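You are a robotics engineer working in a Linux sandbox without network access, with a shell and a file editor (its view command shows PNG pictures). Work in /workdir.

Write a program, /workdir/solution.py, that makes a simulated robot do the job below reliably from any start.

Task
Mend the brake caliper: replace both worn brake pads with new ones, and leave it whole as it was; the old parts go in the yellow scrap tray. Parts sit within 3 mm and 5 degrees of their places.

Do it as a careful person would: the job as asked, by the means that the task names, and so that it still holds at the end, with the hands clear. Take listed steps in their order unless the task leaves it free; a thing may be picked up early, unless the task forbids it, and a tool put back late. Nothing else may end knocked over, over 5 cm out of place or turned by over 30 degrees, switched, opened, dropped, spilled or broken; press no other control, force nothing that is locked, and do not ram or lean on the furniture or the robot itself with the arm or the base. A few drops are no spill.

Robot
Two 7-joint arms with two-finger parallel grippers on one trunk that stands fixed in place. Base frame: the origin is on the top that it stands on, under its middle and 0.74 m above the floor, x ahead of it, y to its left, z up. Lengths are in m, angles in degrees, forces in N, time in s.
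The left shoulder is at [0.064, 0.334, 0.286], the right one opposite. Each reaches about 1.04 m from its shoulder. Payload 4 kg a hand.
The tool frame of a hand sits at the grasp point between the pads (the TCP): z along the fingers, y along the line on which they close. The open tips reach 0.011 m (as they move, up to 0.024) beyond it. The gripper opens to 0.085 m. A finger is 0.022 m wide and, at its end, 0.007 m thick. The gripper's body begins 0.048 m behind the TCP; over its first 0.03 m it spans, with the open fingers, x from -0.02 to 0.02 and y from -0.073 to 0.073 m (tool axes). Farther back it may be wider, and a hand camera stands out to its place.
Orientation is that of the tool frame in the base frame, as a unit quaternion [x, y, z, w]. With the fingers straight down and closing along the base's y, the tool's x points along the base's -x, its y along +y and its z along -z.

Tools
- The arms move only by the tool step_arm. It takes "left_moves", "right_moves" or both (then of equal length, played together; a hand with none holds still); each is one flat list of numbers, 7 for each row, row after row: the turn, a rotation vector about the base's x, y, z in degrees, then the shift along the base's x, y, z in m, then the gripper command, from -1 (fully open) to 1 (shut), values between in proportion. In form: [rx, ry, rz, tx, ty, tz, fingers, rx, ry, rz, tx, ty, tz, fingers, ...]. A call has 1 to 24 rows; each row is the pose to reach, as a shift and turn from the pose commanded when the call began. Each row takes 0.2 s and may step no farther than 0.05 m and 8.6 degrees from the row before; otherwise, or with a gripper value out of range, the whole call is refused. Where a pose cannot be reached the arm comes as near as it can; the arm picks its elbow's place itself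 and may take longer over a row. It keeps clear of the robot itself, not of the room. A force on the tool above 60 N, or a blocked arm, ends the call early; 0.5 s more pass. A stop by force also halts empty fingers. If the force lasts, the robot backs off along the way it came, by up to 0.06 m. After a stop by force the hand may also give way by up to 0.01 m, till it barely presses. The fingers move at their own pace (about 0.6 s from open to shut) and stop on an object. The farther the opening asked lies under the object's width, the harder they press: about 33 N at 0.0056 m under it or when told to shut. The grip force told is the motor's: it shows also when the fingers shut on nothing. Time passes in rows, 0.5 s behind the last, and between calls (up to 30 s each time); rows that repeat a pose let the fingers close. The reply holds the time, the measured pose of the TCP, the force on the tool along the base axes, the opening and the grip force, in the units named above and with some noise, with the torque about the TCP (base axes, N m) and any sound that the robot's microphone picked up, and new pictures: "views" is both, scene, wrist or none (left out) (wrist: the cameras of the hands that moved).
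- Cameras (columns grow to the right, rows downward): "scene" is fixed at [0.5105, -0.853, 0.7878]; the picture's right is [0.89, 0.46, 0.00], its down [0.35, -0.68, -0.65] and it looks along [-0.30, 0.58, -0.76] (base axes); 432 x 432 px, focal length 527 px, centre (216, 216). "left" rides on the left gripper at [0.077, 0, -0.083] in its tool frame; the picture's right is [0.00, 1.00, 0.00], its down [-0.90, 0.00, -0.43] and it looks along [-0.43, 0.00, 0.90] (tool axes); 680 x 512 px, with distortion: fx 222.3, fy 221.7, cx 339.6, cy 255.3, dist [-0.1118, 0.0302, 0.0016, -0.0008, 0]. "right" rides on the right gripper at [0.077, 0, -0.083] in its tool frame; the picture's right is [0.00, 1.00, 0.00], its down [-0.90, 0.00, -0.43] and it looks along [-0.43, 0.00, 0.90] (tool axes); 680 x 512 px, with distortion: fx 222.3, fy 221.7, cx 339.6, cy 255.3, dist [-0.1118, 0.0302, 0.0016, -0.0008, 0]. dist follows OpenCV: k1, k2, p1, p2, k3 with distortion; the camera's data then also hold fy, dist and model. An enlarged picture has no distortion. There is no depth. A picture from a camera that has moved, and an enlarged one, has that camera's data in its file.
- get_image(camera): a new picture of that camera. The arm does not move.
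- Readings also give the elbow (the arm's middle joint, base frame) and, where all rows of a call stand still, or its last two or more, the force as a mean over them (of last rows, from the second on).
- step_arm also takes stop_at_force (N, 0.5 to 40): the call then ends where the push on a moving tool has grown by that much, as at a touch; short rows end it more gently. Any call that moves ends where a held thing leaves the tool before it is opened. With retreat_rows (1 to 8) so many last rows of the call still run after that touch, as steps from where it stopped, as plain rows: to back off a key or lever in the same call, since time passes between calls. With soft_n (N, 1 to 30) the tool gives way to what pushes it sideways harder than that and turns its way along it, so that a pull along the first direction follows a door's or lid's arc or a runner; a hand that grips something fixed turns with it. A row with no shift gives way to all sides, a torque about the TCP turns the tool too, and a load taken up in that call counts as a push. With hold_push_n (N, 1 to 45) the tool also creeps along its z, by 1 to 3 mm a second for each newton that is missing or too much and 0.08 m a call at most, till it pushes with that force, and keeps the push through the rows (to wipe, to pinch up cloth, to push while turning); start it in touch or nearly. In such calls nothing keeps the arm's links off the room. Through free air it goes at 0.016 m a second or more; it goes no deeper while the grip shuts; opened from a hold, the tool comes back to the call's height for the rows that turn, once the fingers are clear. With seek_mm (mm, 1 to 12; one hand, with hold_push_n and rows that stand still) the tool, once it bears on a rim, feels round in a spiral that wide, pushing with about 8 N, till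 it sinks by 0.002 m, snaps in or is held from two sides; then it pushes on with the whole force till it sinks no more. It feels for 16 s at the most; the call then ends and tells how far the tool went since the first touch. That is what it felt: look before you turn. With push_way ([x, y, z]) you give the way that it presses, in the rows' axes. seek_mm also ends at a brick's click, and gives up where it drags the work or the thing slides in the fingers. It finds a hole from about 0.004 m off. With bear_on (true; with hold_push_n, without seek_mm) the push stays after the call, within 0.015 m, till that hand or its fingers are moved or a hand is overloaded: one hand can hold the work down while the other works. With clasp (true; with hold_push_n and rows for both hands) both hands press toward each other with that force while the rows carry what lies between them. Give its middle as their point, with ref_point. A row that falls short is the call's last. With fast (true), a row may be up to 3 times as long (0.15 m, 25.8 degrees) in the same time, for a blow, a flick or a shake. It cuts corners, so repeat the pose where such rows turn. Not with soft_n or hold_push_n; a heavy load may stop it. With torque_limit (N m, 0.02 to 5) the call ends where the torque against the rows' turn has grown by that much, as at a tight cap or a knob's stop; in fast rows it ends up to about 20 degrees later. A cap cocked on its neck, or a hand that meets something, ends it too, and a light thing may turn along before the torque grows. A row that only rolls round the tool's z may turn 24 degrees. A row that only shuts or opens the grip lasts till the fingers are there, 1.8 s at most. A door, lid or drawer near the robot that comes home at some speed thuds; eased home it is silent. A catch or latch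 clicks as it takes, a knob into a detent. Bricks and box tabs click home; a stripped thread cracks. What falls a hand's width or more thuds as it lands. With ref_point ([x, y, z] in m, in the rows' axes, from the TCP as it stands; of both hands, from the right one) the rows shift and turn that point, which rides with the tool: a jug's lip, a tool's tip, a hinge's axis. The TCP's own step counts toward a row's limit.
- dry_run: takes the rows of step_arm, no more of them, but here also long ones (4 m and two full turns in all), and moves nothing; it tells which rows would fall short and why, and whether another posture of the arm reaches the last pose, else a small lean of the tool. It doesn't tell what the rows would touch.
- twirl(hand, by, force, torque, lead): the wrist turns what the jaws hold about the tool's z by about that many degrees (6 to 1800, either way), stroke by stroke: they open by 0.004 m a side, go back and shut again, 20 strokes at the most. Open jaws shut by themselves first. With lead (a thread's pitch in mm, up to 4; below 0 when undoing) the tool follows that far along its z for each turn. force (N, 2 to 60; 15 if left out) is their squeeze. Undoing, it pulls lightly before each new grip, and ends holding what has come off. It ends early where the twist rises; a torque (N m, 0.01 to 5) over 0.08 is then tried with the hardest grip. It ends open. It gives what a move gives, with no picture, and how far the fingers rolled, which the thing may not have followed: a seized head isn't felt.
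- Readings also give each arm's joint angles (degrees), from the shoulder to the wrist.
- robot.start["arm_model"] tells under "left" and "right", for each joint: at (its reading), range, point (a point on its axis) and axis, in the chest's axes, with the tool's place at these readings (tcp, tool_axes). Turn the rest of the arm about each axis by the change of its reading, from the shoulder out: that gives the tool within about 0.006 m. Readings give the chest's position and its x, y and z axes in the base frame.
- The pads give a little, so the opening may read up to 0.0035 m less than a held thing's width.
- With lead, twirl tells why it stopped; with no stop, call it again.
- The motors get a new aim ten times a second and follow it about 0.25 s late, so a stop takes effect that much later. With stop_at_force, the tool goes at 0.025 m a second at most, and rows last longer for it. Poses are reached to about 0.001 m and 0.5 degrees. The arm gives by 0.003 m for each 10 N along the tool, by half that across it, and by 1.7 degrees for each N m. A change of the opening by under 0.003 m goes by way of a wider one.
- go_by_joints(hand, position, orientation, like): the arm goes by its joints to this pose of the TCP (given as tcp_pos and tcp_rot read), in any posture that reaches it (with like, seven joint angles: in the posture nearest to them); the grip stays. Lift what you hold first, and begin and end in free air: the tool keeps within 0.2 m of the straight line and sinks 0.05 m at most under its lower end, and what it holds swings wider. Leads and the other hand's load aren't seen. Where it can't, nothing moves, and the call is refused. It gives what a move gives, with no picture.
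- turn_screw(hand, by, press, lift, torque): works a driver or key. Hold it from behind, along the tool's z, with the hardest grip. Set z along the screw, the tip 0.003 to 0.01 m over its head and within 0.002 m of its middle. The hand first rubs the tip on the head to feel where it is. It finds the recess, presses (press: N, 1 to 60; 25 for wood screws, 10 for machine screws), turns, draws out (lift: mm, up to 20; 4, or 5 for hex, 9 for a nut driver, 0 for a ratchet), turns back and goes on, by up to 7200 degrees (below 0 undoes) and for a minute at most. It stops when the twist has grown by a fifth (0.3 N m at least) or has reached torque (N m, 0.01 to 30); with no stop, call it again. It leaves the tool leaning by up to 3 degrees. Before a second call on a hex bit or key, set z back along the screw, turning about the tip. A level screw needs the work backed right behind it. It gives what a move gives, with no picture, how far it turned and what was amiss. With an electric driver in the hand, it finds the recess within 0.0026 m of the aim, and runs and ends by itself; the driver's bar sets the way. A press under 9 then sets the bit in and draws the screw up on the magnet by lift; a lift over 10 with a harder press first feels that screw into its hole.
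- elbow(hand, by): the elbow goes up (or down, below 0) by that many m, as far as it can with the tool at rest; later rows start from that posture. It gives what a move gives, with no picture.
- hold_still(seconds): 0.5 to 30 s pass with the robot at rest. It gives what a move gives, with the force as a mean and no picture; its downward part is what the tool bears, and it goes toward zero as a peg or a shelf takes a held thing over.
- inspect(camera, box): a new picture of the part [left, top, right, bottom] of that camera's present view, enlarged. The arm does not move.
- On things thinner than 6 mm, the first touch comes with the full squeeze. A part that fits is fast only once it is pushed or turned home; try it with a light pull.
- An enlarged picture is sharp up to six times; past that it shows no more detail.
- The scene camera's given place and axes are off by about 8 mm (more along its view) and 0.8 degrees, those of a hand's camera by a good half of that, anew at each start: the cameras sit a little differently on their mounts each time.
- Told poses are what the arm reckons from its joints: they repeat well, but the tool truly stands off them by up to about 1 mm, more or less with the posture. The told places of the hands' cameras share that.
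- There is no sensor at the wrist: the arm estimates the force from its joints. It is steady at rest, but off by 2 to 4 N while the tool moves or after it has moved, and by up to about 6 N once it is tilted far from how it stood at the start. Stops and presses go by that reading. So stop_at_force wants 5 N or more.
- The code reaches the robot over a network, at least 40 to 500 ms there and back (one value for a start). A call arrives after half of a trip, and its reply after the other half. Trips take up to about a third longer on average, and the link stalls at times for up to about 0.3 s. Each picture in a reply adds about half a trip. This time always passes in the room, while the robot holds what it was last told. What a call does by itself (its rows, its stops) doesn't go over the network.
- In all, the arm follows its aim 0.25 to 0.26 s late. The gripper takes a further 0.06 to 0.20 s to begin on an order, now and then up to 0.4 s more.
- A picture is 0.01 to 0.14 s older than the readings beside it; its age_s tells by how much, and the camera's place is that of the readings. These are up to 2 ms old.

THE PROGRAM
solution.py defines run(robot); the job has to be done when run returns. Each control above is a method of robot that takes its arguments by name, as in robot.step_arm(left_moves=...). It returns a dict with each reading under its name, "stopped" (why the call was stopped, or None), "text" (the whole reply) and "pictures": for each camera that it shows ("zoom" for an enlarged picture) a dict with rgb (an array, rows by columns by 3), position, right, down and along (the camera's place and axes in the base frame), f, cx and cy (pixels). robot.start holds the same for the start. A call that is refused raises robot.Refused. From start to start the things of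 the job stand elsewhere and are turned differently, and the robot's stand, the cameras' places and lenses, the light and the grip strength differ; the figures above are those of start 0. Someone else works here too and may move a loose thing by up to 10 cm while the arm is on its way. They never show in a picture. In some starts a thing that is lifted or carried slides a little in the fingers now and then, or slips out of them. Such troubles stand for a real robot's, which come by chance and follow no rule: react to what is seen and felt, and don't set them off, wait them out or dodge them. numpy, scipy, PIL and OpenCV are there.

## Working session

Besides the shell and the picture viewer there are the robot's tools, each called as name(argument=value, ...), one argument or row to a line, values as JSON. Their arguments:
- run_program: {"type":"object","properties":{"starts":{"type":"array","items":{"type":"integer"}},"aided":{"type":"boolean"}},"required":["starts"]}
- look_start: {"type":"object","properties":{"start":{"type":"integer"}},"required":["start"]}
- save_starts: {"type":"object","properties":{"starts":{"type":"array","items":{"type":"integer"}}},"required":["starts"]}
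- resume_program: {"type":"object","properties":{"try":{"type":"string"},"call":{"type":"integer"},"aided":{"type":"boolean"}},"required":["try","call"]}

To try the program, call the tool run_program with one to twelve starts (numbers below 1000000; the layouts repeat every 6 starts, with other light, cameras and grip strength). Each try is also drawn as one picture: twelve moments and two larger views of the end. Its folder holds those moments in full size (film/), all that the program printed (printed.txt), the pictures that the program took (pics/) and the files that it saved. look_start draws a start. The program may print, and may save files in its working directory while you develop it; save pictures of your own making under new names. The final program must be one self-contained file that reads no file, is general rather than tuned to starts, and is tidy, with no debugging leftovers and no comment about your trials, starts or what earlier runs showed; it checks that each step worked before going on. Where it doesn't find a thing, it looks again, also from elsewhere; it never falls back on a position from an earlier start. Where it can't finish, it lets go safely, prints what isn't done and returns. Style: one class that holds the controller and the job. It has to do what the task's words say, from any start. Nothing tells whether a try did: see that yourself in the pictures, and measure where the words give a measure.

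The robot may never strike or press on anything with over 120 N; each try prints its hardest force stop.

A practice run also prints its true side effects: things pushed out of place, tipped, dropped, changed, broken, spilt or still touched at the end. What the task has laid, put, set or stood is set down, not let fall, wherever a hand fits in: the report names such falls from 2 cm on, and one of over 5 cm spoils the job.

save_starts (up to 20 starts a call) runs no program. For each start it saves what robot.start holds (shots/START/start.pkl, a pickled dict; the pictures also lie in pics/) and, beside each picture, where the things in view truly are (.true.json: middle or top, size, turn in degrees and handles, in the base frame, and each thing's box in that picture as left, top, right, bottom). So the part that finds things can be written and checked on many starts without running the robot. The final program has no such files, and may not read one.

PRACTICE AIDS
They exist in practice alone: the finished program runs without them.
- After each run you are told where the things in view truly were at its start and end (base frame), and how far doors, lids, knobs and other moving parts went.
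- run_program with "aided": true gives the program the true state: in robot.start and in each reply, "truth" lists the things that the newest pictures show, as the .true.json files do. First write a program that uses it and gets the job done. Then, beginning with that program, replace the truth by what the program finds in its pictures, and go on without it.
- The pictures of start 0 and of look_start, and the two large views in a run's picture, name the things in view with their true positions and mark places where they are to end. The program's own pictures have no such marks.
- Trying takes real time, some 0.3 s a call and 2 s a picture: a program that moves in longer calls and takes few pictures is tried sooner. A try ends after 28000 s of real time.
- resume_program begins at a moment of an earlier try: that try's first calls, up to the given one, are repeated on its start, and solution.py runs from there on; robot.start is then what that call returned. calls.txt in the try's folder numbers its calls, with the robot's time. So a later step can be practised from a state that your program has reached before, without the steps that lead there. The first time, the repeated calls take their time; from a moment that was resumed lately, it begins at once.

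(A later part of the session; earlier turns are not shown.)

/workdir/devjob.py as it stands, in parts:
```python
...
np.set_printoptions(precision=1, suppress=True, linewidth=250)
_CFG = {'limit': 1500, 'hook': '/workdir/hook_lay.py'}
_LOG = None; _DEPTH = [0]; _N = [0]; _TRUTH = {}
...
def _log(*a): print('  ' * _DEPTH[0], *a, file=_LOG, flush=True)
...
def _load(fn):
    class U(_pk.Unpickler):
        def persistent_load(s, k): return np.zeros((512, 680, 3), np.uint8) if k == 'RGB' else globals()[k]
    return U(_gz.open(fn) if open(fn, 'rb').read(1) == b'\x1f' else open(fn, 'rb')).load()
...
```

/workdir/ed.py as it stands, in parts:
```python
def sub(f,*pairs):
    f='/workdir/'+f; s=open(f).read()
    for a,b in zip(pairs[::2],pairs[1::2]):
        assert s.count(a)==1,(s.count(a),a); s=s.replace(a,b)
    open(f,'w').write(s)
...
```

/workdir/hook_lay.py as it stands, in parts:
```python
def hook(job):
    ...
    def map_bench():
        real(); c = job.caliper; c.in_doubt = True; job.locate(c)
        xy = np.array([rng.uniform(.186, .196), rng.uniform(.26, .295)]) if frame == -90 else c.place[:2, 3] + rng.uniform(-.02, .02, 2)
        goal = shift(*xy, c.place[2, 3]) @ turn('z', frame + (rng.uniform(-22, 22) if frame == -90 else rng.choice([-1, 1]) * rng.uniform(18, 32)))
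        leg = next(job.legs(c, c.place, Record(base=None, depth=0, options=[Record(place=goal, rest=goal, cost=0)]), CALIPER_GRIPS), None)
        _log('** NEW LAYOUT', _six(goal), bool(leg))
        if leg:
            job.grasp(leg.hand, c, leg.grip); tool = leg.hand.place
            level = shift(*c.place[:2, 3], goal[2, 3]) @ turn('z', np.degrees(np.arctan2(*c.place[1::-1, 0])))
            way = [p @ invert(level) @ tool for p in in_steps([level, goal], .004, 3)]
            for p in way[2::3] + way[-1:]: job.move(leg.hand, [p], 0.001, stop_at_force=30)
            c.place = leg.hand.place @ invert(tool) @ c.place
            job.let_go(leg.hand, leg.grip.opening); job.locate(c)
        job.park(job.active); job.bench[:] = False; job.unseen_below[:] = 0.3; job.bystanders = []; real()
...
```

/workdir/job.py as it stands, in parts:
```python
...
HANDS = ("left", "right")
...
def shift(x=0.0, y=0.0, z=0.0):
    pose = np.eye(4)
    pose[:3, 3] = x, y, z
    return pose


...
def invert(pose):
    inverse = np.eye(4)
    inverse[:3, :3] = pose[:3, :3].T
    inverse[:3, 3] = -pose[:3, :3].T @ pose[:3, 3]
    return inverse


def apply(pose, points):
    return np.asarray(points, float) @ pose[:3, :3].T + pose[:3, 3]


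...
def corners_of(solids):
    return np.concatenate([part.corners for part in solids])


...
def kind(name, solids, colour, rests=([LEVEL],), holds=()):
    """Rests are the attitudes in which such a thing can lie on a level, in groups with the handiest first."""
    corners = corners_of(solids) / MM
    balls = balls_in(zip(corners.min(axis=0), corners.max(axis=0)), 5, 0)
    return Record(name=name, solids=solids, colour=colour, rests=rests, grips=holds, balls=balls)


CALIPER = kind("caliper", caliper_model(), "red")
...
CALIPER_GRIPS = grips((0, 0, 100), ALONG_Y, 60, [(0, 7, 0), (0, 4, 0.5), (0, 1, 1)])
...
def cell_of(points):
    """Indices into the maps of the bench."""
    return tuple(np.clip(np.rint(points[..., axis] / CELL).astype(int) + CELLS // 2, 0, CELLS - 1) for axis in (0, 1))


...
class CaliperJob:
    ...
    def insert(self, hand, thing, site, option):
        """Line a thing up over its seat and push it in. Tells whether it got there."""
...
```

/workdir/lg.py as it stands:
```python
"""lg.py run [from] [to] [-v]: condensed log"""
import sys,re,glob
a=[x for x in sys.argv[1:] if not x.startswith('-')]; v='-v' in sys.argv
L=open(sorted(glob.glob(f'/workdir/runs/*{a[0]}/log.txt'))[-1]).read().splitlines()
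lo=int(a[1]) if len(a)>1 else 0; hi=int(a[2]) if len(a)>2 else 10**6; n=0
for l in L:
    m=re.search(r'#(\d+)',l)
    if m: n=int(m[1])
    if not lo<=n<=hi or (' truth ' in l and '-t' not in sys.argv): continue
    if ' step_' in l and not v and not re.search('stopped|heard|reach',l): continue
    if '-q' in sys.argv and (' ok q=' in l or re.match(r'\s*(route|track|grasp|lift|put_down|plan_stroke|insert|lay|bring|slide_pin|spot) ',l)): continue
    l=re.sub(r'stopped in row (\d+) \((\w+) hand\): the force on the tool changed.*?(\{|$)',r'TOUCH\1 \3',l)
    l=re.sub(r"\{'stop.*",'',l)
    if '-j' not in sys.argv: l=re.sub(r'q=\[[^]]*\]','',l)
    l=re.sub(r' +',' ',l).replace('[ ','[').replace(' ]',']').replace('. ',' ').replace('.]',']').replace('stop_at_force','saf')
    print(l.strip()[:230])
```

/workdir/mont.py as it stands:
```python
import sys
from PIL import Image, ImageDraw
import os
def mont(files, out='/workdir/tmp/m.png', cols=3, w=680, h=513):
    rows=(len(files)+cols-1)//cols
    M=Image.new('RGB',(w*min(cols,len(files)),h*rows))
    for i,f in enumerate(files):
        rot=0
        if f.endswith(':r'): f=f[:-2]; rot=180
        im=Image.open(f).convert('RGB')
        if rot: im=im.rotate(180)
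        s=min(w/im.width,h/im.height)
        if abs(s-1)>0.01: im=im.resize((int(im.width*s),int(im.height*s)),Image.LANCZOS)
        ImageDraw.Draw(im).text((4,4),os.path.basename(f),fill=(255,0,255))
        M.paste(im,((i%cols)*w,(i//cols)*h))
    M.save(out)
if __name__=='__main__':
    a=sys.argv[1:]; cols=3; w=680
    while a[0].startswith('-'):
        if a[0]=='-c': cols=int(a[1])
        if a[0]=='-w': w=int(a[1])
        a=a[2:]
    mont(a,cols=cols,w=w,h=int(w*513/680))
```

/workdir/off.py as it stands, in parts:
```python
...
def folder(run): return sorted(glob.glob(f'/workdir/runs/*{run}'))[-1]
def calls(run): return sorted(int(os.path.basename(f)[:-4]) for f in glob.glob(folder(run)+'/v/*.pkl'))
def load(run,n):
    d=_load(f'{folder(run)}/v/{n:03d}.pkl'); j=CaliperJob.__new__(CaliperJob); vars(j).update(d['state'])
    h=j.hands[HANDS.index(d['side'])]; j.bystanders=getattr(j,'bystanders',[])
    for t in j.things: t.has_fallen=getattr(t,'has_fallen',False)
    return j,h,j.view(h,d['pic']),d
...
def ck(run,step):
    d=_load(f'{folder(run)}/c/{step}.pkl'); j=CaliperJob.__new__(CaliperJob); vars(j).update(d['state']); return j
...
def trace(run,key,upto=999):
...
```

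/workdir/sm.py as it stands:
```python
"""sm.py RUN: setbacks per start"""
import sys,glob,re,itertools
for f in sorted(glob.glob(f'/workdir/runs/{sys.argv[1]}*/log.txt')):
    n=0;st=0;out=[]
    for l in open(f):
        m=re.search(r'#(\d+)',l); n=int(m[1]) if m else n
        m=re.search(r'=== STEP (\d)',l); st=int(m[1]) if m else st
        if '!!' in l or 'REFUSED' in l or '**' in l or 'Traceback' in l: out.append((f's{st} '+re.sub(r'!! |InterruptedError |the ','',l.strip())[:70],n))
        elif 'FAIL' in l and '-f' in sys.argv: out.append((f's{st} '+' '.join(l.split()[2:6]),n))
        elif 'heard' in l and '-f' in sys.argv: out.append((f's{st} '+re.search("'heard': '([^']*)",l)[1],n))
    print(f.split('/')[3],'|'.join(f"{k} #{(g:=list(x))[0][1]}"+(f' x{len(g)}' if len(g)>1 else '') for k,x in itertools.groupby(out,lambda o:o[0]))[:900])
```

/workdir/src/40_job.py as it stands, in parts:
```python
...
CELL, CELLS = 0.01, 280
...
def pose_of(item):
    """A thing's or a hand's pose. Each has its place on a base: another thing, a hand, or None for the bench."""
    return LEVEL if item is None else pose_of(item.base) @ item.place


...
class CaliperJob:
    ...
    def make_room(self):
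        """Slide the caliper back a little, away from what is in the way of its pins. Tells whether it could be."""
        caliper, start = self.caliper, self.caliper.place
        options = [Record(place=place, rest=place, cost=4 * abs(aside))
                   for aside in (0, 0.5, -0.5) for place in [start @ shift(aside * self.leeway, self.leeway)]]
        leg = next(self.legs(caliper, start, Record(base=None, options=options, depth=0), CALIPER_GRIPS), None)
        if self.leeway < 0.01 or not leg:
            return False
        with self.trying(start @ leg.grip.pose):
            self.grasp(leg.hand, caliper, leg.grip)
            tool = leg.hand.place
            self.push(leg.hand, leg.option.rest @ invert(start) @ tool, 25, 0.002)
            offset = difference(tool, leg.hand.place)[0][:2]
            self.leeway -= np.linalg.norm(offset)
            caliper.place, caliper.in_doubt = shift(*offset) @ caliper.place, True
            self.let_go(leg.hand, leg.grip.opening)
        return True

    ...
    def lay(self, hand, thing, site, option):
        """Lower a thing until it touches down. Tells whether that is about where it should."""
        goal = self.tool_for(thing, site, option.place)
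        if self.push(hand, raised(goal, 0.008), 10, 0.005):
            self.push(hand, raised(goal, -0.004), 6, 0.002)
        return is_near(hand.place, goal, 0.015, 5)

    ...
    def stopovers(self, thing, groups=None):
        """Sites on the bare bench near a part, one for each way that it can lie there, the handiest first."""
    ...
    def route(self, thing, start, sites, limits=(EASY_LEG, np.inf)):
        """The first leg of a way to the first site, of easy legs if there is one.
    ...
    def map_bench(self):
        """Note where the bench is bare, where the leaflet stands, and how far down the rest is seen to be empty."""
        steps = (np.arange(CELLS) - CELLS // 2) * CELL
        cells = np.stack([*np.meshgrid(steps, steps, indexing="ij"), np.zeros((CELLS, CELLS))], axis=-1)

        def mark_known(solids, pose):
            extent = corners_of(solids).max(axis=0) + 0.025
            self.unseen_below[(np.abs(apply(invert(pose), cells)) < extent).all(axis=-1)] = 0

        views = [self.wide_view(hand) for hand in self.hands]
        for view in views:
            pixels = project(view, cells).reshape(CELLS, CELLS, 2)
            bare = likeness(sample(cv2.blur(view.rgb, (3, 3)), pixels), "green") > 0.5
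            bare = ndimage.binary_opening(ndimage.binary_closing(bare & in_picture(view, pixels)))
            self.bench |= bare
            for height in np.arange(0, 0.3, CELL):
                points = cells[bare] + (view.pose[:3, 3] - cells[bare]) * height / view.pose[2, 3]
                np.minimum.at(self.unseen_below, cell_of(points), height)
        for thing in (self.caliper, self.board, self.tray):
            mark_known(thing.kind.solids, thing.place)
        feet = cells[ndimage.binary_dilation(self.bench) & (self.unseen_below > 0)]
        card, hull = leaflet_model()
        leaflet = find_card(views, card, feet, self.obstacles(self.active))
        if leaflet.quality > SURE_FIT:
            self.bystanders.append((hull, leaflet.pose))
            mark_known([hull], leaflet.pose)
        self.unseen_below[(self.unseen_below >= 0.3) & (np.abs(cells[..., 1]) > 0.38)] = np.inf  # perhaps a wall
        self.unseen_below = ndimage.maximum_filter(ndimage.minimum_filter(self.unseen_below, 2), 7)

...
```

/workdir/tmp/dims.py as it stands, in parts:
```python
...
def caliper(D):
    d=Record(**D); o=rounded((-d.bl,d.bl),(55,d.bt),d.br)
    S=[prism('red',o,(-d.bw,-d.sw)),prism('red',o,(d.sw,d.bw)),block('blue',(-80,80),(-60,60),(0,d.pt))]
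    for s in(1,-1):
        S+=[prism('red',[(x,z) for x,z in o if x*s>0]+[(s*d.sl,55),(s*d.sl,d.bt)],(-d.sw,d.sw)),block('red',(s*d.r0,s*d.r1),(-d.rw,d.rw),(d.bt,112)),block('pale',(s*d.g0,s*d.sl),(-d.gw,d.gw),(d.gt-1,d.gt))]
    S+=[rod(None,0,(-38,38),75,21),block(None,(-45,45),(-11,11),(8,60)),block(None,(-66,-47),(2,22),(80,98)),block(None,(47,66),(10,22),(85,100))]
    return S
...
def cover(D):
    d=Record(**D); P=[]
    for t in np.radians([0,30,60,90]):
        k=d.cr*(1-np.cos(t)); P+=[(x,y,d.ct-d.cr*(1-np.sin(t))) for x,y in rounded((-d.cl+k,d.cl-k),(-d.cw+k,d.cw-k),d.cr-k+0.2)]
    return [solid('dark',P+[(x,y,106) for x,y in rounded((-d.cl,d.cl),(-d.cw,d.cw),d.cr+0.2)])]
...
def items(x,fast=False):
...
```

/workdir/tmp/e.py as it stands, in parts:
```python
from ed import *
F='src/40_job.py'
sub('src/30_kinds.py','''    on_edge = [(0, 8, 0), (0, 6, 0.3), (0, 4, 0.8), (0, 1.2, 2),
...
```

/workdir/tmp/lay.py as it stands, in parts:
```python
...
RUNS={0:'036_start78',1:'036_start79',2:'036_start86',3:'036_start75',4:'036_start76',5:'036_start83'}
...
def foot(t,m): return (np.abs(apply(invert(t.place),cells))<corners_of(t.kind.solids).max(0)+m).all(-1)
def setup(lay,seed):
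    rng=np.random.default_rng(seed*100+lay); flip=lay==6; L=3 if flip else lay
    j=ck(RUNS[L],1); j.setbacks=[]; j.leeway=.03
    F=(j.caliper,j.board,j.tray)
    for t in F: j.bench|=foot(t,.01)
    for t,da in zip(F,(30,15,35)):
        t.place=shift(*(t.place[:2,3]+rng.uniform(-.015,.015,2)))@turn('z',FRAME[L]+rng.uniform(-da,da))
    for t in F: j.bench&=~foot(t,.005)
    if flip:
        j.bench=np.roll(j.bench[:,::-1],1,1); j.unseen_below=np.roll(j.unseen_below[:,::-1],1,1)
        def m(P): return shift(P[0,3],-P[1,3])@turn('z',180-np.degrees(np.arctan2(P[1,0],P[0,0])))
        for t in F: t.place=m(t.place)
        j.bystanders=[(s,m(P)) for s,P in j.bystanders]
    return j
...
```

```bash
cd /workdir && grep -h "NEW LAYOUT" runs/038_*/log.txt; python3 sm.py 038 | cut -c1-300; python3 lg.py 038_start2000 26 110 -v 2>/dev/null | cut -c1-170 | grep -v "refine cover\|refine pin" | head -110
```

```text
 ** NEW LAYOUT [ 191.8  283.     0.5   -0.    -0.  -110.8] True
 ** NEW LAYOUT [193.2 276.9   1.1   0.    0.  -76.6] False
038_start2000 s0 ** NEW LAYOUT [ 191.8  283.     0.5   -0.    -0.  -110.8] True #32|s1 cover keeps sliding in fingers #75|s2 no hand has room to slide a pin #179 x26|s2 STOP Traceback (most recent call last): #279
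038_start2005 s0 ** NEW LAYOUT [193.2 276.9   1.1   0.    0.  -76.6] False #32|s4 new pad keeps slipping out of fingers #186
#26 refine scrap tray ok q=0.92 cm=0.98 q0=0.92 d=[0.1 -0 0.4 -0 0 0] place=[186.1 10 0.8 0 0 70.2]
#27 step_1 l t=52.1 p=[360.4 250.6 469.9] F=[-1.0 1.1 0.3] gap=85.2 saf=15
locate caliper
#30 step_8 l t=56.5 p=[138.6 257.9 285.7] F=[0.8 0.8 1.4] gap=85.2
#31 hold_0 r t=57.9 p=[359.5 -249.6 470.2] F=[-0.2 -1.4 0.4] gap=84.9 seconds=0.5
#32 refine caliper ok q=0.94 cm=0.93 q0=0.94 d=[1.7 1.3 3.8 -0.1 -0.2 -0] place=[207.2 279.9 0.5 0 -0.2 -66]
** NEW LAYOUT [191.8 283 0.5 -0 -0 -110.8] True
grasp left caliper
#33 step_7 l t=60.9 p=[220.3 251.1 138.9] F=[1.1 0.5 3.4] gap=69.3
#34 step_1 l t=61.9 p=[220.1 250.9 139.4] F=[1.0 0.6 3.6] gap=69.3
#35 refine caliper ok q=0.89 cm=0.92 q0=0.89 d=[-1.6 0.3 -0.2 0.1 0.1 -0.1] place=[206.8 281.4 0.3 0.1 -0.1 -66.1]
#36 step_6 l t=64.7 p=[215.5 260.9 126.5] F=[0.8 0.7 3.6] gap=69.3 saf=10
#37 refine caliper ok q=0.87 cm=0.92 q0=0.87 d=[0.1 -0.1 0.3 -0.1 -0 -0.1] place=[206.8 281.3 0.6 0.1 -0.1 -66.3]
#38 step_5 l t=67.2 p=[209.9 272.1 112.7] F=[0.6 0.6 3.5] gap=69.3 saf=10
#39 step_3 l t=68.6 p=[210.7 272 110.5] F=[0.6 0.3 3.5] gap=69.3 saf=6
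#40 step_1 l t=70.5 p=[210.6 271.9 110.5] F=[1.6 0.7 4.5] gap=60.0
#41 step_5 l t=72.3 p=[207.9 271.5 110.1] F=[4.6 -1.2 5.0] gap=61.2 saf=30
#42 step_7 l t=74.5 p=[201 271.4 110.1] F=[3.5 -3.0 3.5] gap=62.7 saf=30
#43 step_5 l t=76.4 p=[196.3 272.5 110.5] F=[3.7 -5.7 4.3] gap=62.7 saf=30
#44 step_4 l t=78.0 p=[191.9 273.2 110.4] F=[1.7 -2.6 3.2] gap=63.6 saf=30
#45 step_5 l t=79.8 p=[188.4 274.1 110.9] F=[0.8 -2.0 4.8] gap=63.9 saf=30
#46 step_1 l t=80.8 p=[188.2 274 110.9] F=[5.9 -0.7 3.1] gap=63.9 saf=30
#47 step_1 l t=82.5 p=[187.8 273.8 111] F=[1.4 -0.1 2.5] gap=69.3
#48 step_5 l t=84.2 p=[179.5 252.3 136.8] F=[1.5 -0.9 2.4] gap=69.3
locate caliper
#49 step_12 l t=87.5 p=[125.4 260.6 331] F=[0.2 0.3 1.1] gap=69.3
#50 step_9 l t=90.1 p=[125.9 260.7 290.2] F=[0.2 -0.4 2.4] gap=69.3 saf=15
#51 hold_0 r t=91.4 p=[359.5 -249.6 470.2] F=[-0.6 0.7 1.3] gap=84.9 seconds=0.5
#52 refine caliper ok q=0.85 cm=0.89 q0=0.85 d=[6.7 0.6 -0.7 -0.1 -0.1 7.5] place=[190.7 277.3 0.3 0.3 -0 -103.8]
#53 step_8 l t=94.7 p=[359.8 250.4 470.5] F=[-0.7 0.1 -0.5] gap=69.3
=== STEP 1 after call 55: take the cover off
bring cover
route cover
-> left w=79 cost=1.0 z=[-25 6 -97] to bench [300 220 0] up [0 0 100] z [-22 13 -97] cpu 0
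grasp left cover
#56 step_10 l t=99.4 p=[200.3 274 155.7] F=[0.8 0.4 0.4] gap=85.2
#57 step_1 l t=100.4 p=[200.7 274.1 156.2] F=[1.0 0.1 0.6] gap=85.2
#58 refine caliper ok q=0.95 cm=0.96 q0=0.95 d=[-0.1 -2.2 -0.9 -0.1 -0 0.2] place=[188.5 277.9 -0.6 0.1 0.1 -103.5]
#59 step_6 l t=103.4 p=[195.2 277 140.9] F=[0.9 0.5 0.6] gap=85.2 saf=10
#60 refine caliper ok q=0.96 cm=0.96 q0=0.96 d=[-0.3 -0.3 0.4 -0 0 -0.1] place=[188.3 278.3 -0.3 0.1 0.1 -103.6]
#61 step_5 l t=106.3 p=[190.3 277.2 123.3] F=[2.0 0.5 1.1] gap=85.2 saf=10
#62 step_1 l t=108.0 p=[190.2 277.6 123.3] F=[1.3 0.6 1.1] gap=78.9
lift left cover
#63 step_15 l t=111.8 p=[190.1 277.5 192.6] F=[0.8 0.6 0.5] gap=78.9 saf=25 {'heard': 'pop'}
put_down left cover
#65 step_1 l t=113.4 p=[189.7 277.6 196.5] F=[0.5 0.9 0.5] gap=78.9 saf=15
#66 refine caliper ok q=0.94 cm=0.98 q0=0.94 d=[-0.2 1.5 0.3 0.1 -0.1 0.1] place=[189.7 278.1 -0 0.1 -0 -103.6]
insert left cover
#67 step_16 l t=118.4 p=[190.2 277.9 135.2] F=[-0.5 1.1 -0.1] gap=78.9 saf=15
#68 refine caliper ok q=0.88 cm=0.95 q0=0.88 d=[-0.1 -1.7 -0.2 -0.1 0.1 -0.2] place=[188.1 278.6 -0.2 0.1 0 -103.8]
#69 step_6 l t=121.4 p=[190.2 277.9 129.9] F=[0.6 1.0 -0.1] gap=78.9 saf=7
#70 step_6 l t=123.2 p=[189.8 277.9 126.8] F=[0.0 0.0 0.6] gap=78.9 saf=8 TOUCH4 {'heard': 'snap'}
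#71 step_9 l t=125.8 p=[189.8 277.9 126.7] F=[-2.5 -0.3 14.0] gap=78.9 hold_push_n=15 push_way=[0, 0, -1]
#72 step_9 l t=128.4 p=[189.8 277.9 126.7] F=[-1.6 -0.5 7.1] gap=78.9 hold_push_n=5 push_way=[0, 0, -1]
#73 step_1 l t=130.0 p=[189.9 277.9 126.7] F=[0.1 0.0 0.0] gap=85.2
#74 step_5 l t=131.8 p=[196.2 276.1 159.6] F=[-0.2 1.3 -0.7] gap=85.2
#75 refine caliper ok q=0.94 cm=0.96 q0=0.94 d=[0.1 0.7 0.1 -0 0 0.2] place=[188.8 278.3 -0.1 0.1 0.1 -103.6]
!! InterruptedError the cover keeps sliding in the fingers
bring cover
route cover
-> left w=79 cost=1.4 z=[-46 11 -88] to bench [300 220 0] up [0 0 100] z [-25 43 -87] cpu 0
grasp left cover
#76 step_2 l t=134.2 p=[196.4 276.4 199.2] F=[-0.8 0.8 0.0] gap=85.2
#77 step_3 l t=135.6 p=[209.4 272.7 155.9] F=[1.0 1.6 1.3] gap=85.2
#78 step_1 l t=136.7 p=[209.6 272.7 155.9] F=[1.3 1.5 1.3] gap=85.2
#79 refine caliper ok q=0.96 cm=0.98 q0=0.96 d=[0.3 -0.5 0 0.1 -0 -0.2] place=[188.3 278.2 -0.1 0.1 0 -103.8]
#80 step_5 l t=139.5 p=[204.4 274.3 143.2] F=[0.2 1.0 1.3] gap=85.2 saf=10
#81 refine caliper ok q=0.98 cm=0.99 q0=0.98 d=[-0.1 0.3 0.4 -0 -0 -0] place=[188.6 278.2 0.3 0.1 -0 -103.8]
#82 step_6 l t=142.5 p=[193.2 276.8 125.4] F=[1.6 2.0 1.5] gap=85.2 saf=10
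#83 step_1 l t=144.7 p=[193.6 276.8 125.9] F=[1.3 2.1 0.4] gap=79.2
lift left cover
#84 step_15 l t=148.5 p=[193.2 277.3 195.7] F=[0.3 0.3 0.2] gap=79.2 saf=25 {'heard': 'pop'}
route cover
-> left w=79 cost=1.4 held to bench [300 220 0] up [0 0 100] z [-24 42 -88] cpu 0
put_down left cover
#86 step_2 l t=150.2 p=[193.1 277.1 236.4] F=[-0.2 0.4 0.3] gap=79.2
#87 step_7 l t=152.5 p=[303 215.9 88.4] F=[-0.3 1.1 2.5] gap=79.2
lay left cover
#89 step_13 l t=156.7 p=[302.4 215.5 27.5] F=[0.7 0.1 2.5] gap=79.2 saf=10
#90 step_7 l t=158.8 p=[302.7 215 20.1] F=[1.1 0.1 4.0] gap=79.2 saf=6 TOUCH7
#91 step_1 l t=160.1 p=[302.7 215.1 20.1] F=[1.0 0.2 3.1] gap=85.2
#92 step_5 l t=161.9 p=[311 199.6 50.8] F=[0.7 0.1 2.5] gap=85.2
locate cover
#93 step_6 l t=164.0 p=[277.1 258.4 182.3] F=[0.4 0.1 0.0] gap=85.2
#94 hold_0 r t=165.3 p=[359.5 -249.6 470.3] F=[0.2 -0.3 1.1] gap=84.9 seconds=0.5
=== STEP 2 after call 95: draw the pins
slide_pin pin
plan_stroke pin
-> left [0 -12 16] z [-0 -50 -87] cost=1.0 0.007899999999999997 cpu 2
plan_stroke pin
-> NO STROKE cpu 3
make_room
grasp left pin
#96 step_4 l t=172.1 p=[170 304.6 184.2] F=[1.8 1.3 1.1] gap=20.1
#97 step_9 l t=174.8 p=[169.3 304.7 143.9] F=[0.4 1.4 1.4] gap=20.1 saf=15
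#98 step_1 l t=175.8 p=[169.4 304.6 144.1] F=[0.4 1.1 1.7] gap=20.1
#99 refine caliper ok q=0.83 cm=0.95 q0=0.83 d=[0.2 0.9 -0.3 0.1 0.1 0.2] place=[189.4 277.8 0 0.2 -0 -103.6]
#100 step_5 l t=178.6 p=[163.3 305.4 131.4] F=[0.7 0.1 1.4] gap=20.1 saf=10
#101 refine caliper ok q=0.83 cm=0.93 q0=0.83 d=[0.2 -0.1 0.2 -0.1 -0.1 -0.1] place=[189.3 277.6 0.2 0 -0 -103.6]
#102 step_6 l t=181.8 p=[153.1 308.2 113.7] F=[0.6 0.7 1.2] gap=20.1 saf=10
#103 step_1 l t=183.0 p=[153.2 308.1 113.9] F=[0.5 0.5 1.3] gap=11.1
#104 step_1 l t=184.0 p=[153.2 308.2 113.9] F=[0.5 0.6 1.3] gap=11.1 saf=15
#105 step_6 l t=186.1 p=[145.5 309.4 114] F=[0.5 1.4 0.6] gap=11.1 saf=8
#106 step_1 l t=187.2 p=[145.5 309.5 113.9] F=[0.2 0.5 0.6] gap=20.1
#107 step_5 l t=189.0 p=[162.1 305.9 144.4] F=[0.3 0.8 0.4] gap=20.1
#108 refine caliper ok q=0.83 cm=0.94 q0=0.83 d=[-0.2 0.3 0.1 0 0.2 -0.5] place=[189.6 277.7 0.3 0.2 0.1 -104.1]
locate pin
#109 step_2 l t=191.4 p=[162.2 306.1 184.6] F=[1.5 1.0 1.0] gap=20.1
#110 step_3 l t=192.8 p=[162.9 261.2 264.2] F=[1.0 1.2 1.9] gap=20.1
```

```bash
cd /workdir && python3 - <<'E'
import sys; sys.path.insert(0,'/workdir/tmp')
from lay import *
j=ck('038_start2000',2); c=j.caliper; j.setbacks=[]
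def legs(L,A):
    return [next((f"{l.hand.side[0]}{l.grip.cost}" for l in j.legs(c,c.place,Record(base=None,depth=0,options=[Record(place=c.place@shift(a*L,L),rest=c.place@shift(a*L,L),cost=0)]),CALIPER_GRIPS)),None) for a in A]
for L in (.03,.02,.012): print(L,legs(L,(0,.5,-.5,1,-1)))
j.cover.place=shift(.5,.6)
for L in (.03,): print(L,legs(L,(0,.5,-.5,1,-1)))
E
```

```text
0.03 [None, None, None, None, None]
0.02 ['l0.5', 'l0.5', 'l0.5', 'l0.5', 'l0.5']
0.012 ['l0.5', 'l0.5', 'l0.5', 'l0.5', 'l0.5']
0.03 ['l0.5', 'l0.5', 'l0.5', 'l0.5', 'l0.5']
```

```bash
cd /workdir && python3 - <<'E'
from ed import sub,func
f='src/40_job.py'
sub(f,'''        options = [Record(place=place, rest=place, cost=4 * abs(aside))
                   for aside in (0, 0.5, -0.5) for place in [start @ shift(aside * self.leeway, self.leeway)]]
''','''        places = [start @ shift(x * self.leeway, y * self.leeway) for y, x in product((1, 0.5), (0, 0.5, -0.5))]
        options = [Record(place=place, rest=place, cost=rank) for rank, place in enumerate(places)]
''',
'''        def mark_known(solids, pose):
            extent = corners_of(solids).max(axis=0) + 0.025
            self.unseen_below[(np.abs(apply(invert(pose), cells)) < extent).all(axis=-1)] = 0
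''','''        def under(solids, pose, margin=0.025):
            return (np.abs(apply(invert(pose), cells)) < corners_of(solids).max(axis=0) + margin).all(axis=-1)
''',
'''            mark_known(thing.kind.solids, thing.place)
''','''            self.unseen_below[under(thing.kind.solids, thing.place)] = 0
        self.bench[under(CALIPER.solids, self.caliper.place @ shift(y=self.leeway), 0.005)] = False  # kept free
''',
'''            mark_known([hull], leaflet.pose)
''','''            self.unseen_below[under([hull], leaflet.pose)] = 0
''')
sub('tmp/lay.py',"    if flip:\n","    j.bench&=~foot(Record(kind=CALIPER,place=j.caliper.place@shift(y=.03)),.005)\n    if flip:\n")
sub('hook_lay.py','''        xy = np.array''','''        for _ in range(8):
         xy = np.array''','''        goal = shift(*xy''','''         goal = shift(*xy''','''        leg = next(job''','''         leg = next(job''',"        _log('** NEW","         if leg: break\n        _log('** NEW")
E
python3 build.py limit=1500 hook=/workdir/hook_lay.py && python3 - <<'E'
import sys; sys.path.insert(0,'/workdir/tmp')
from lay import *
compile(open('/workdir/hook_lay.py').read(),'h','exec')
for l,r in RUNS.items():
    j=ck(r,1); j.leeway=.03; j.setbacks=[]
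    a=j.route(j.cover,pose_of(j.cover),j.stopovers(j.cover))
    n=_load(f"{folder(r)}/c/1.pkl")['calls'] if 0 else devjob._load(f"{folder(r)}/c/1.pkl")['calls']; V=[load(r,n-1)[2],load(r,n)[2]]
    j.bench=np.zeros((CELLS,CELLS),bool); j.unseen_below=np.full((CELLS,CELLS),0.3); j.bystanders=[]
    j.wide_view=lambda h:V[HANDS.index(h.side)]; j.map_bench()
    b=j.route(j.cover,pose_of(j.cover),j.stopovers(j.cover))
    print(l,len(j.bystanders),[(x.hand.side,x.grip.width,x.grip.cost,six(x.option.place)[[0,1,5]]) for x in (a,b)])
E
```

```text
0 0 [('right', 0.036000000000000004, 0.4, array([ 100., -180.,   60.])), ('right', 0.036000000000000004, 0.4, array([ 100., -160.,   60.]))]
1 1 [('left', 0.036000000000000004, 0.4, array([ 80., 140., -60.])), ('left', 0.036000000000000004, 0.4, array([ 80., 140., -60.]))]
2 1 [('left', 0.036000000000000004, 0.4, array([ 80., 200., -90.])), ('left', 0.036000000000000004, 0.4, array([ 80., 200., -90.]))]
3 1 [('left', 0.036000000000000004, 0.0, array([340., 340., 150.])), ('left', 0.036000000000000004, 0.0, array([340., 340., 150.]))]
4 0 [('right', 0.036000000000000004, 0.4, array([  80., -200.,   90.])), ('right', 0.036000000000000004, 0.4, array([  60., -180.,   60.]))]
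5 1 [('left', 0.036000000000000004, 0.4, array([ 40., 200., -60.])), ('left', 0.036000000000000004, 0.4, array([ 40., 200., -60.]))]
```

run_program(
  starts=[2000,2001,2002,2003,2005,2006],
  aided=true,
)

```text
start 2000: the program ran to its end; ended at 620 s after 340 calls; force stops 0; side effects: none; picture: runs/039_start2000/film.png
truly, at the start (base frame, m): brake caliper middle [0.207, 0.28, 0.056], turned -66.0 degrees; new brake pad middle [0.12, 0.556, 0.039], turned -90.0 degrees; new brake pad middle [0.21, 0.555, 0.039], turned -90.0 degrees; pad pin middle [0.188, 0.295, 0.098], turned -66.0 degrees; pad pin middle [0.205, 0.257, 0.098], turned -66.0 degrees; dust cover middle [0.207, 0.28, 0.116], turned -66.0 degrees; yellow scrap tray top [0.185, 0.01, 0.004], turned -110.0 degrees; brake caliper leaflet middle [0.472, 0.195, 0.133], turned -103.0 degrees; yellow scrap tray middle [0.185, 0.01, 0.02], turned -110.0 degrees; brake pad board middle [0.173, 0.556, 0.016], turned -90.0 degrees
truly, at the end (base frame, m): brake caliper middle [0.214, 0.273, 0.056], turned -104.0 degrees; new brake pad middle [0.22, 0.271, 0.09], turned -104.0 degrees; new brake pad middle [0.207, 0.274, 0.09], turned 76.0 degrees; pad pin middle [0.208, 0.296, 0.098], turned -104.0 degrees; pad pin middle [0.198, 0.255, 0.098], turned -104.0 degrees; dust cover middle [0.214, 0.273, 0.116], turned -103.0 degrees; worn brake pad middle [0.149, 0.024, 0.007], turned 100.0 degrees; worn brake pad middle [0.224, -0.003, 0.007], turned -49.0 degrees; yellow scrap tray top [0.185, 0.01, 0.004], turned -110.0 degrees; brake caliper leaflet middle [0.472, 0.195, 0.133], turned -103.0 degrees

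start 2001: the program ran to its end; ended at 414 s after 255 calls; force stops 0; side effects: none; picture: runs/039_start2001/film.png
truly, at the start (base frame, m): brake caliper middle [0.32, 0.211, 0.056], turned 169.0 degrees; new brake pad middle [0.559, 0.261, 0.039], turned -171.0 degrees; new brake pad middle [0.572, 0.172, 0.039], turned -171.0 degrees; pad pin middle [0.344, 0.218, 0.098], turned 169.0 degrees; pad pin middle [0.302, 0.226, 0.098], turned 169.0 degrees; dust cover middle [0.32, 0.211, 0.116], turned 169.0 degrees; yellow scrap tray top [0.064, 0.166, 0.004], turned 178.0 degrees; brake caliper leaflet middle [0.319, -0.088, 0.133], turned 174.0 degrees; brake pad board middle [0.567, 0.209, 0.016], turned -171.0 degrees; yellow scrap tray middle [0.064, 0.166, 0.02], turned 178.0 degrees
truly, at the end (base frame, m): brake caliper middle [0.32, 0.197, 0.056], turned 154.0 degrees; new brake pad middle [0.323, 0.203, 0.09], turned -26.0 degrees; new brake pad middle [0.317, 0.191, 0.09], turned 153.0 degrees; pad pin middle [0.343, 0.198, 0.098], turned 154.0 degrees; pad pin middle [0.306, 0.217, 0.098], turned 154.0 degrees; dust cover middle [0.32, 0.197, 0.116], turned 154.0 degrees; worn brake pad middle [0.068, 0.204, 0.007], turned -123.0 degrees; worn brake pad middle [0.066, 0.123, 0.007], turned -122.0 degrees; yellow scrap tray top [0.063, 0.166, 0.004], turned 178.0 degrees; brake caliper leaflet middle [0.319, -0.088, 0.133], turned 174.0 degrees

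start 2002: the program ran to its end; ended at 438 s after 279 calls; force stops 0; side effects: none; picture: runs/039_start2002/film.png
truly, at the start (base frame, m): brake caliper middle [0.208, -0.311, 0.056], turned 83.0 degrees; new brake pad middle [0.26, -0.584, 0.039], turned 87.0 degrees; new brake pad middle [0.17, -0.579, 0.039], turned 87.0 degrees; pad pin middle [0.216, -0.333, 0.098], turned 83.0 degrees; pad pin middle [0.221, -0.292, 0.098], turned 83.0 degrees; dust cover middle [0.208, -0.311, 0.116], turned 83.0 degrees; yellow scrap tray top [0.206, -0.013, 0.004], turned 84.0 degrees; brake pad board middle [0.207, -0.581, 0.016], turned 87.0 degrees
truly, at the end (base frame, m): brake caliper middle [0.228, -0.284, 0.056], turned 114.0 degrees; new brake pad middle [0.234, -0.282, 0.09], turned -66.0 degrees; new brake pad middle [0.221, -0.287, 0.09], turned 113.0 degrees; pad pin middle [0.246, -0.299, 0.098], turned 114.0 degrees; pad pin middle [0.229, -0.26, 0.098], turned -66.0 degrees; dust cover middle [0.228, -0.284, 0.116], turned 113.0 degrees; worn brake pad middle [0.167, -0.009, 0.007], turned -96.0 degrees; worn brake pad middle [0.244, -0.016, 0.007], turned -125.0 degrees; yellow scrap tray top [0.206, -0.013, 0.004], turned 84.0 degrees

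start 2003: the program ran to its end; ended at 522 s after 333 calls; force stops 0; side effects: none; picture: runs/039_start2003/film.png
truly, at the start (base frame, m): brake caliper middle [0.204, 0.25, 0.056], turned -98.0 degrees; new brake pad middle [0.111, 0.536, 0.039], turned -86.0 degrees; new brake pad middle [0.201, 0.542, 0.039], turned -86.0 degrees; pad pin middle [0.196, 0.273, 0.098], turned -98.0 degrees; pad pin middle [0.19, 0.231, 0.098], turned -98.0 degrees; dust cover middle [0.204, 0.25, 0.116], turned -98.0 degrees; yellow scrap tray top [0.195, -0.015, 0.004], turned -88.0 degrees; brake caliper leaflet middle [0.462, 0.219, 0.133], turned -87.0 degrees; washing basket middle [0.393, 0.884, 0.043], turned -90.0 degrees; teal t-shirt middle [0.515, 0.892, 0.038], its own corners (two of the hem, then the upper outer ends) [[0.387, 0.941, 0.006], [0.457, 0.784, 0.006], [0.534, 0.811, 0.018], [0.478, 0.945, 0.005]], the middle of its top edge [0.558, 0.81, 0.008], 13% lying open; yellow scrap tray middle [0.195, -0.015, 0.02], turned -88.0 degrees; teal t-shirt middle [0.263, 0.882, 0.04], its own corners (two of the hem, then the upper outer ends) [[0.328, 0.902, 0.006], [0.316, 0.912, 0.006], [0.348, 0.877, 0.005], [0.299, 0.997, 0.044]], the middle of its top edge [0.215, 0.914, 0.08], 12% lying open; brake pad board middle [0.164, 0.539, 0.016], turned -86.0 degrees
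truly, at the end (base frame, m): brake caliper middle [0.214, 0.291, 0.056], turned -83.0 degrees; new brake pad middle [0.22, 0.292, 0.09], turned -83.0 degrees; new brake pad middle [0.207, 0.29, 0.09], turned 97.0 degrees; pad pin middle [0.2, 0.311, 0.098], turned -83.0 degrees; pad pin middle [0.205, 0.269, 0.098], turned -83.0 degrees; dust cover middle [0.214, 0.291, 0.116], turned -83.0 degrees; worn brake pad middle [0.157, -0.015, 0.007], turned 121.0 degrees; worn brake pad middle [0.236, -0.015, 0.007], turned 32.0 degrees; yellow scrap tray top [0.195, -0.015, 0.004], turned -88.0 degrees; brake caliper leaflet middle [0.462, 0.219, 0.133], turned -87.0 degrees

start 2005: the program ran to its end; ended at 627 s after 360 calls; force stops 0; side effects: none; picture: runs/039_start2005/film.png
truly, at the start (base frame, m): brake caliper middle [0.201, 0.264, 0.056], turned -98.0 degrees; new brake pad middle [0.114, 0.557, 0.039], turned -103.0 degrees; new brake pad middle [0.201, 0.537, 0.039], turned -103.0 degrees; pad pin middle [0.193, 0.286, 0.098], turned -98.0 degrees; pad pin middle [0.187, 0.245, 0.098], turned -98.0 degrees; dust cover middle [0.201, 0.264, 0.116], turned -98.0 degrees; yellow scrap tray top [0.232, 0.002, 0.004], turned -119.0 degrees; brake caliper leaflet middle [0.483, 0.207, 0.133], turned -89.0 degrees; yellow scrap tray middle [0.232, 0.002, 0.02], turned -119.0 degrees; brake pad board middle [0.165, 0.545, 0.016], turned -103.0 degrees
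truly, at the end (base frame, m): brake caliper middle [0.193, 0.262, 0.056], turned -87.0 degrees; new brake pad middle [0.2, 0.262, 0.09], turned -88.0 degrees; new brake pad middle [0.187, 0.261, 0.09], turned 93.0 degrees; pad pin middle [0.181, 0.282, 0.098], turned -87.0 degrees; pad pin middle [0.183, 0.24, 0.098], turned -88.0 degrees; dust cover middle [0.193, 0.262, 0.116], turned -87.0 degrees; worn brake pad middle [0.199, 0.024, 0.007], turned 121.0 degrees; worn brake pad middle [0.268, -0.017, 0.007], turned 121.0 degrees; yellow scrap tray top [0.232, 0.002, 0.004], turned -119.0 degrees; brake caliper leaflet middle [0.483, 0.207, 0.133], turned -89.0 degrees

start 2006: the program ran to its end; ended at 527 s after 309 calls; force stops 0; side effects: none; picture: runs/039_start2006/film.png
truly, at the start (base frame, m): brake caliper middle [0.207, 0.28, 0.056], turned -66.0 degrees; new brake pad middle [0.12, 0.556, 0.039], turned -90.0 degrees; new brake pad middle [0.21, 0.555, 0.039], turned -90.0 degrees; pad pin middle [0.188, 0.295, 0.098], turned -66.0 degrees; pad pin middle [0.205, 0.257, 0.098], turned -66.0 degrees; dust cover middle [0.207, 0.28, 0.116], turned -66.0 degrees; yellow scrap tray top [0.185, 0.01, 0.004], turned -110.0 degrees; brake caliper leaflet middle [0.472, 0.195, 0.133], turned -103.0 degrees; yellow scrap tray middle [0.185, 0.01, 0.02], turned -110.0 degrees; brake pad board middle [0.173, 0.556, 0.016], turned -90.0 degrees
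truly, at the end (base frame, m): brake caliper middle [0.218, 0.274, 0.056], turned -92.0 degrees; new brake pad middle [0.224, 0.274, 0.09], turned -92.0 degrees; new brake pad middle [0.211, 0.274, 0.09], turned 88.0 degrees; pad pin middle [0.207, 0.295, 0.098], turned -92.0 degrees; pad pin middle [0.206, 0.254, 0.098], turned -92.0 degrees; dust cover middle [0.218, 0.274, 0.116], turned -92.0 degrees; worn brake pad middle [0.151, 0.024, 0.007], turned 100.0 degrees; worn brake pad middle [0.225, -0.002, 0.007], turned -50.0 degrees; yellow scrap tray top [0.185, 0.01, 0.004], turned -110.0 degrees; brake caliper leaflet middle [0.472, 0.195, 0.133], turned -103.0 degrees
```

```bash
cd /workdir; python3 sm.py 039 | cut -c1-400; grep -c "grasp .* caliper" runs/039_*/log.txt
```

```text
039_start2000 s0 ** NEW LAYOUT [ 191.8  283.     0.6   -0.    -0.  -110.8] True #32
039_start2001 s0 ** NEW LAYOUT [317.9 198.8   0.2   0.    0.  148.5] True #37
039_start2002 s0 ** NEW LAYOUT [ 221.4 -290.3   -0.6    0.     0.   110.1] True #33|s4 new pad keeps sliding in fingers #169
039_start2003 s0 ** NEW LAYOUT [188.9 290.8   0.5   0.    0.  -83.3] True #32|s3 worn pad keeps slipping out of fingers #183
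039_start2005 s0 ** NEW LAYOUT [195.  260.6   1.    0.    0.  -86. ] True #32|s6 cover is not seen where it should be #319
039_start2006 s0 ** NEW LAYOUT [194.7 279.6  -0.5  -0.   -0.  -98.7] True #32
runs/039_start2000/log.txt:2
runs/039_start2001/log.txt:1
runs/039_start2002/log.txt:1
runs/039_start2003/log.txt:2
runs/039_start2005/log.txt:1
runs/039_start2006/log.txt:2
```

```bash
cd /workdir && python3 - <<'E'
from off import *
trace('039_start2002','pin')
for r in sorted(glob.glob('/workdir/runs/03[569]_*')):
    r=os.path.basename(r)
    for n in calls(r)[::-1]:
        c=devjob._load(f"{folder(r)}/v/{n:03d}.pkl"); p=[x for x in c['truth'] if 'pin' in x['name']]
        if len(p)==2: print(r[9:],[x['tilt'] for x in p],end='; '); break
print(p[0])
E
```

```text
 -> 7 s 0 [(216, -333, 98, 83.0, 90), (221, -292, 98, 83.0, 90)]
38 -> 51 s 0 [(247, -299, 98, 114.0, 90), (233, -259, 98, -66.0, 90)]
78 -> 86 s 2 [(283, -283, 96, 112.0, 94), (233, -259, 98, -66.0, 90)]
95 -> 103 s 2 [(283, -283, 96, 111.0, 94), (268, -243, 95, -67.0, 96)]
186 -> 191 s 4 [(283, -283, 96, 110.0, 95), (268, -243, 95, -67.0, 96)]
217 -> 225 s 5 [(246, -299, 98, 114.0, 90), (268, -243, 95, -67.0, 96)]
234 -> 242 s 5 [(246, -299, 98, 114.0, 90), (229, -260, 98, -66.0, 90)]
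63 [90, 90]; 64 [90, 90]; 65 [90, 90]; 66 [90, 90]; 67 [90, 90]; 68 [90, 90]; 69 [90, 90]; 70 [90, 90]; 71 [90, 90]; 72 [90, 90]; 73 [90, 90]; 74 [90, 90]; 75 [90, 90]; 76 [90, 90]; 77 [90, 90]; 78 [90, 90]; 79 [90, 90]; 80 [90, 90]; 81 [90, 90]; 82 [90, 90]; 83 [90, 90]; 84 [90, 90]; 85 [90, 90]; 86 [90, 90]; 2000 [90, 90]; 2001 [90, 90]; 2002 [90, 90]; 2003 [90, 90]; 2005 [90, 90]; 2006 [90, 90]; {'name': 'pad pin', 'centre': [0.207, 0.295, 0.098], 'size': [0.012, 0.012, 0.072], 'yaw': -92.0, 'tilt': 90, 'foot_top_z': [0.091, 0.104]}
```

```bash
cd /workdir && python3 - <<'E'
import sys; sys.path.insert(0,'/workdir/tmp')
from lay import *
rows=[]
for l in (0,3,1):
    r=RUNS[l]; j=ck(r,1); n=devjob._load(f"{folder(r)}/c/1.pkl")['calls']
    ims=[cv2.resize(load(r,k)[3]['pic']['rgb'][...,::-1],(480,360)) for k in (n-1,n)]
    m=np.zeros((CELLS,CELLS,3),np.uint8); m[...,2]=np.clip(j.unseen_below/.3*160,0,255); m[...,1]=j.bench*200
    for t in (j.caliper,j.board,j.tray): m[foot(t,0)]=(255,120,0)
    for y in (-.33,0,.33): m[cell_of(np.array([.06*(y!=0),y]))]=255
    m=cv2.resize(m[::-1,::-1][20:260,20:260],(360,360),interpolation=cv2.INTER_NEAREST)
    rows.append(np.hstack(ims+[m]))
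cv2.imwrite('/workdir/tmp/m.png',np.vstack(rows))
E
```

```text
(no output)
```

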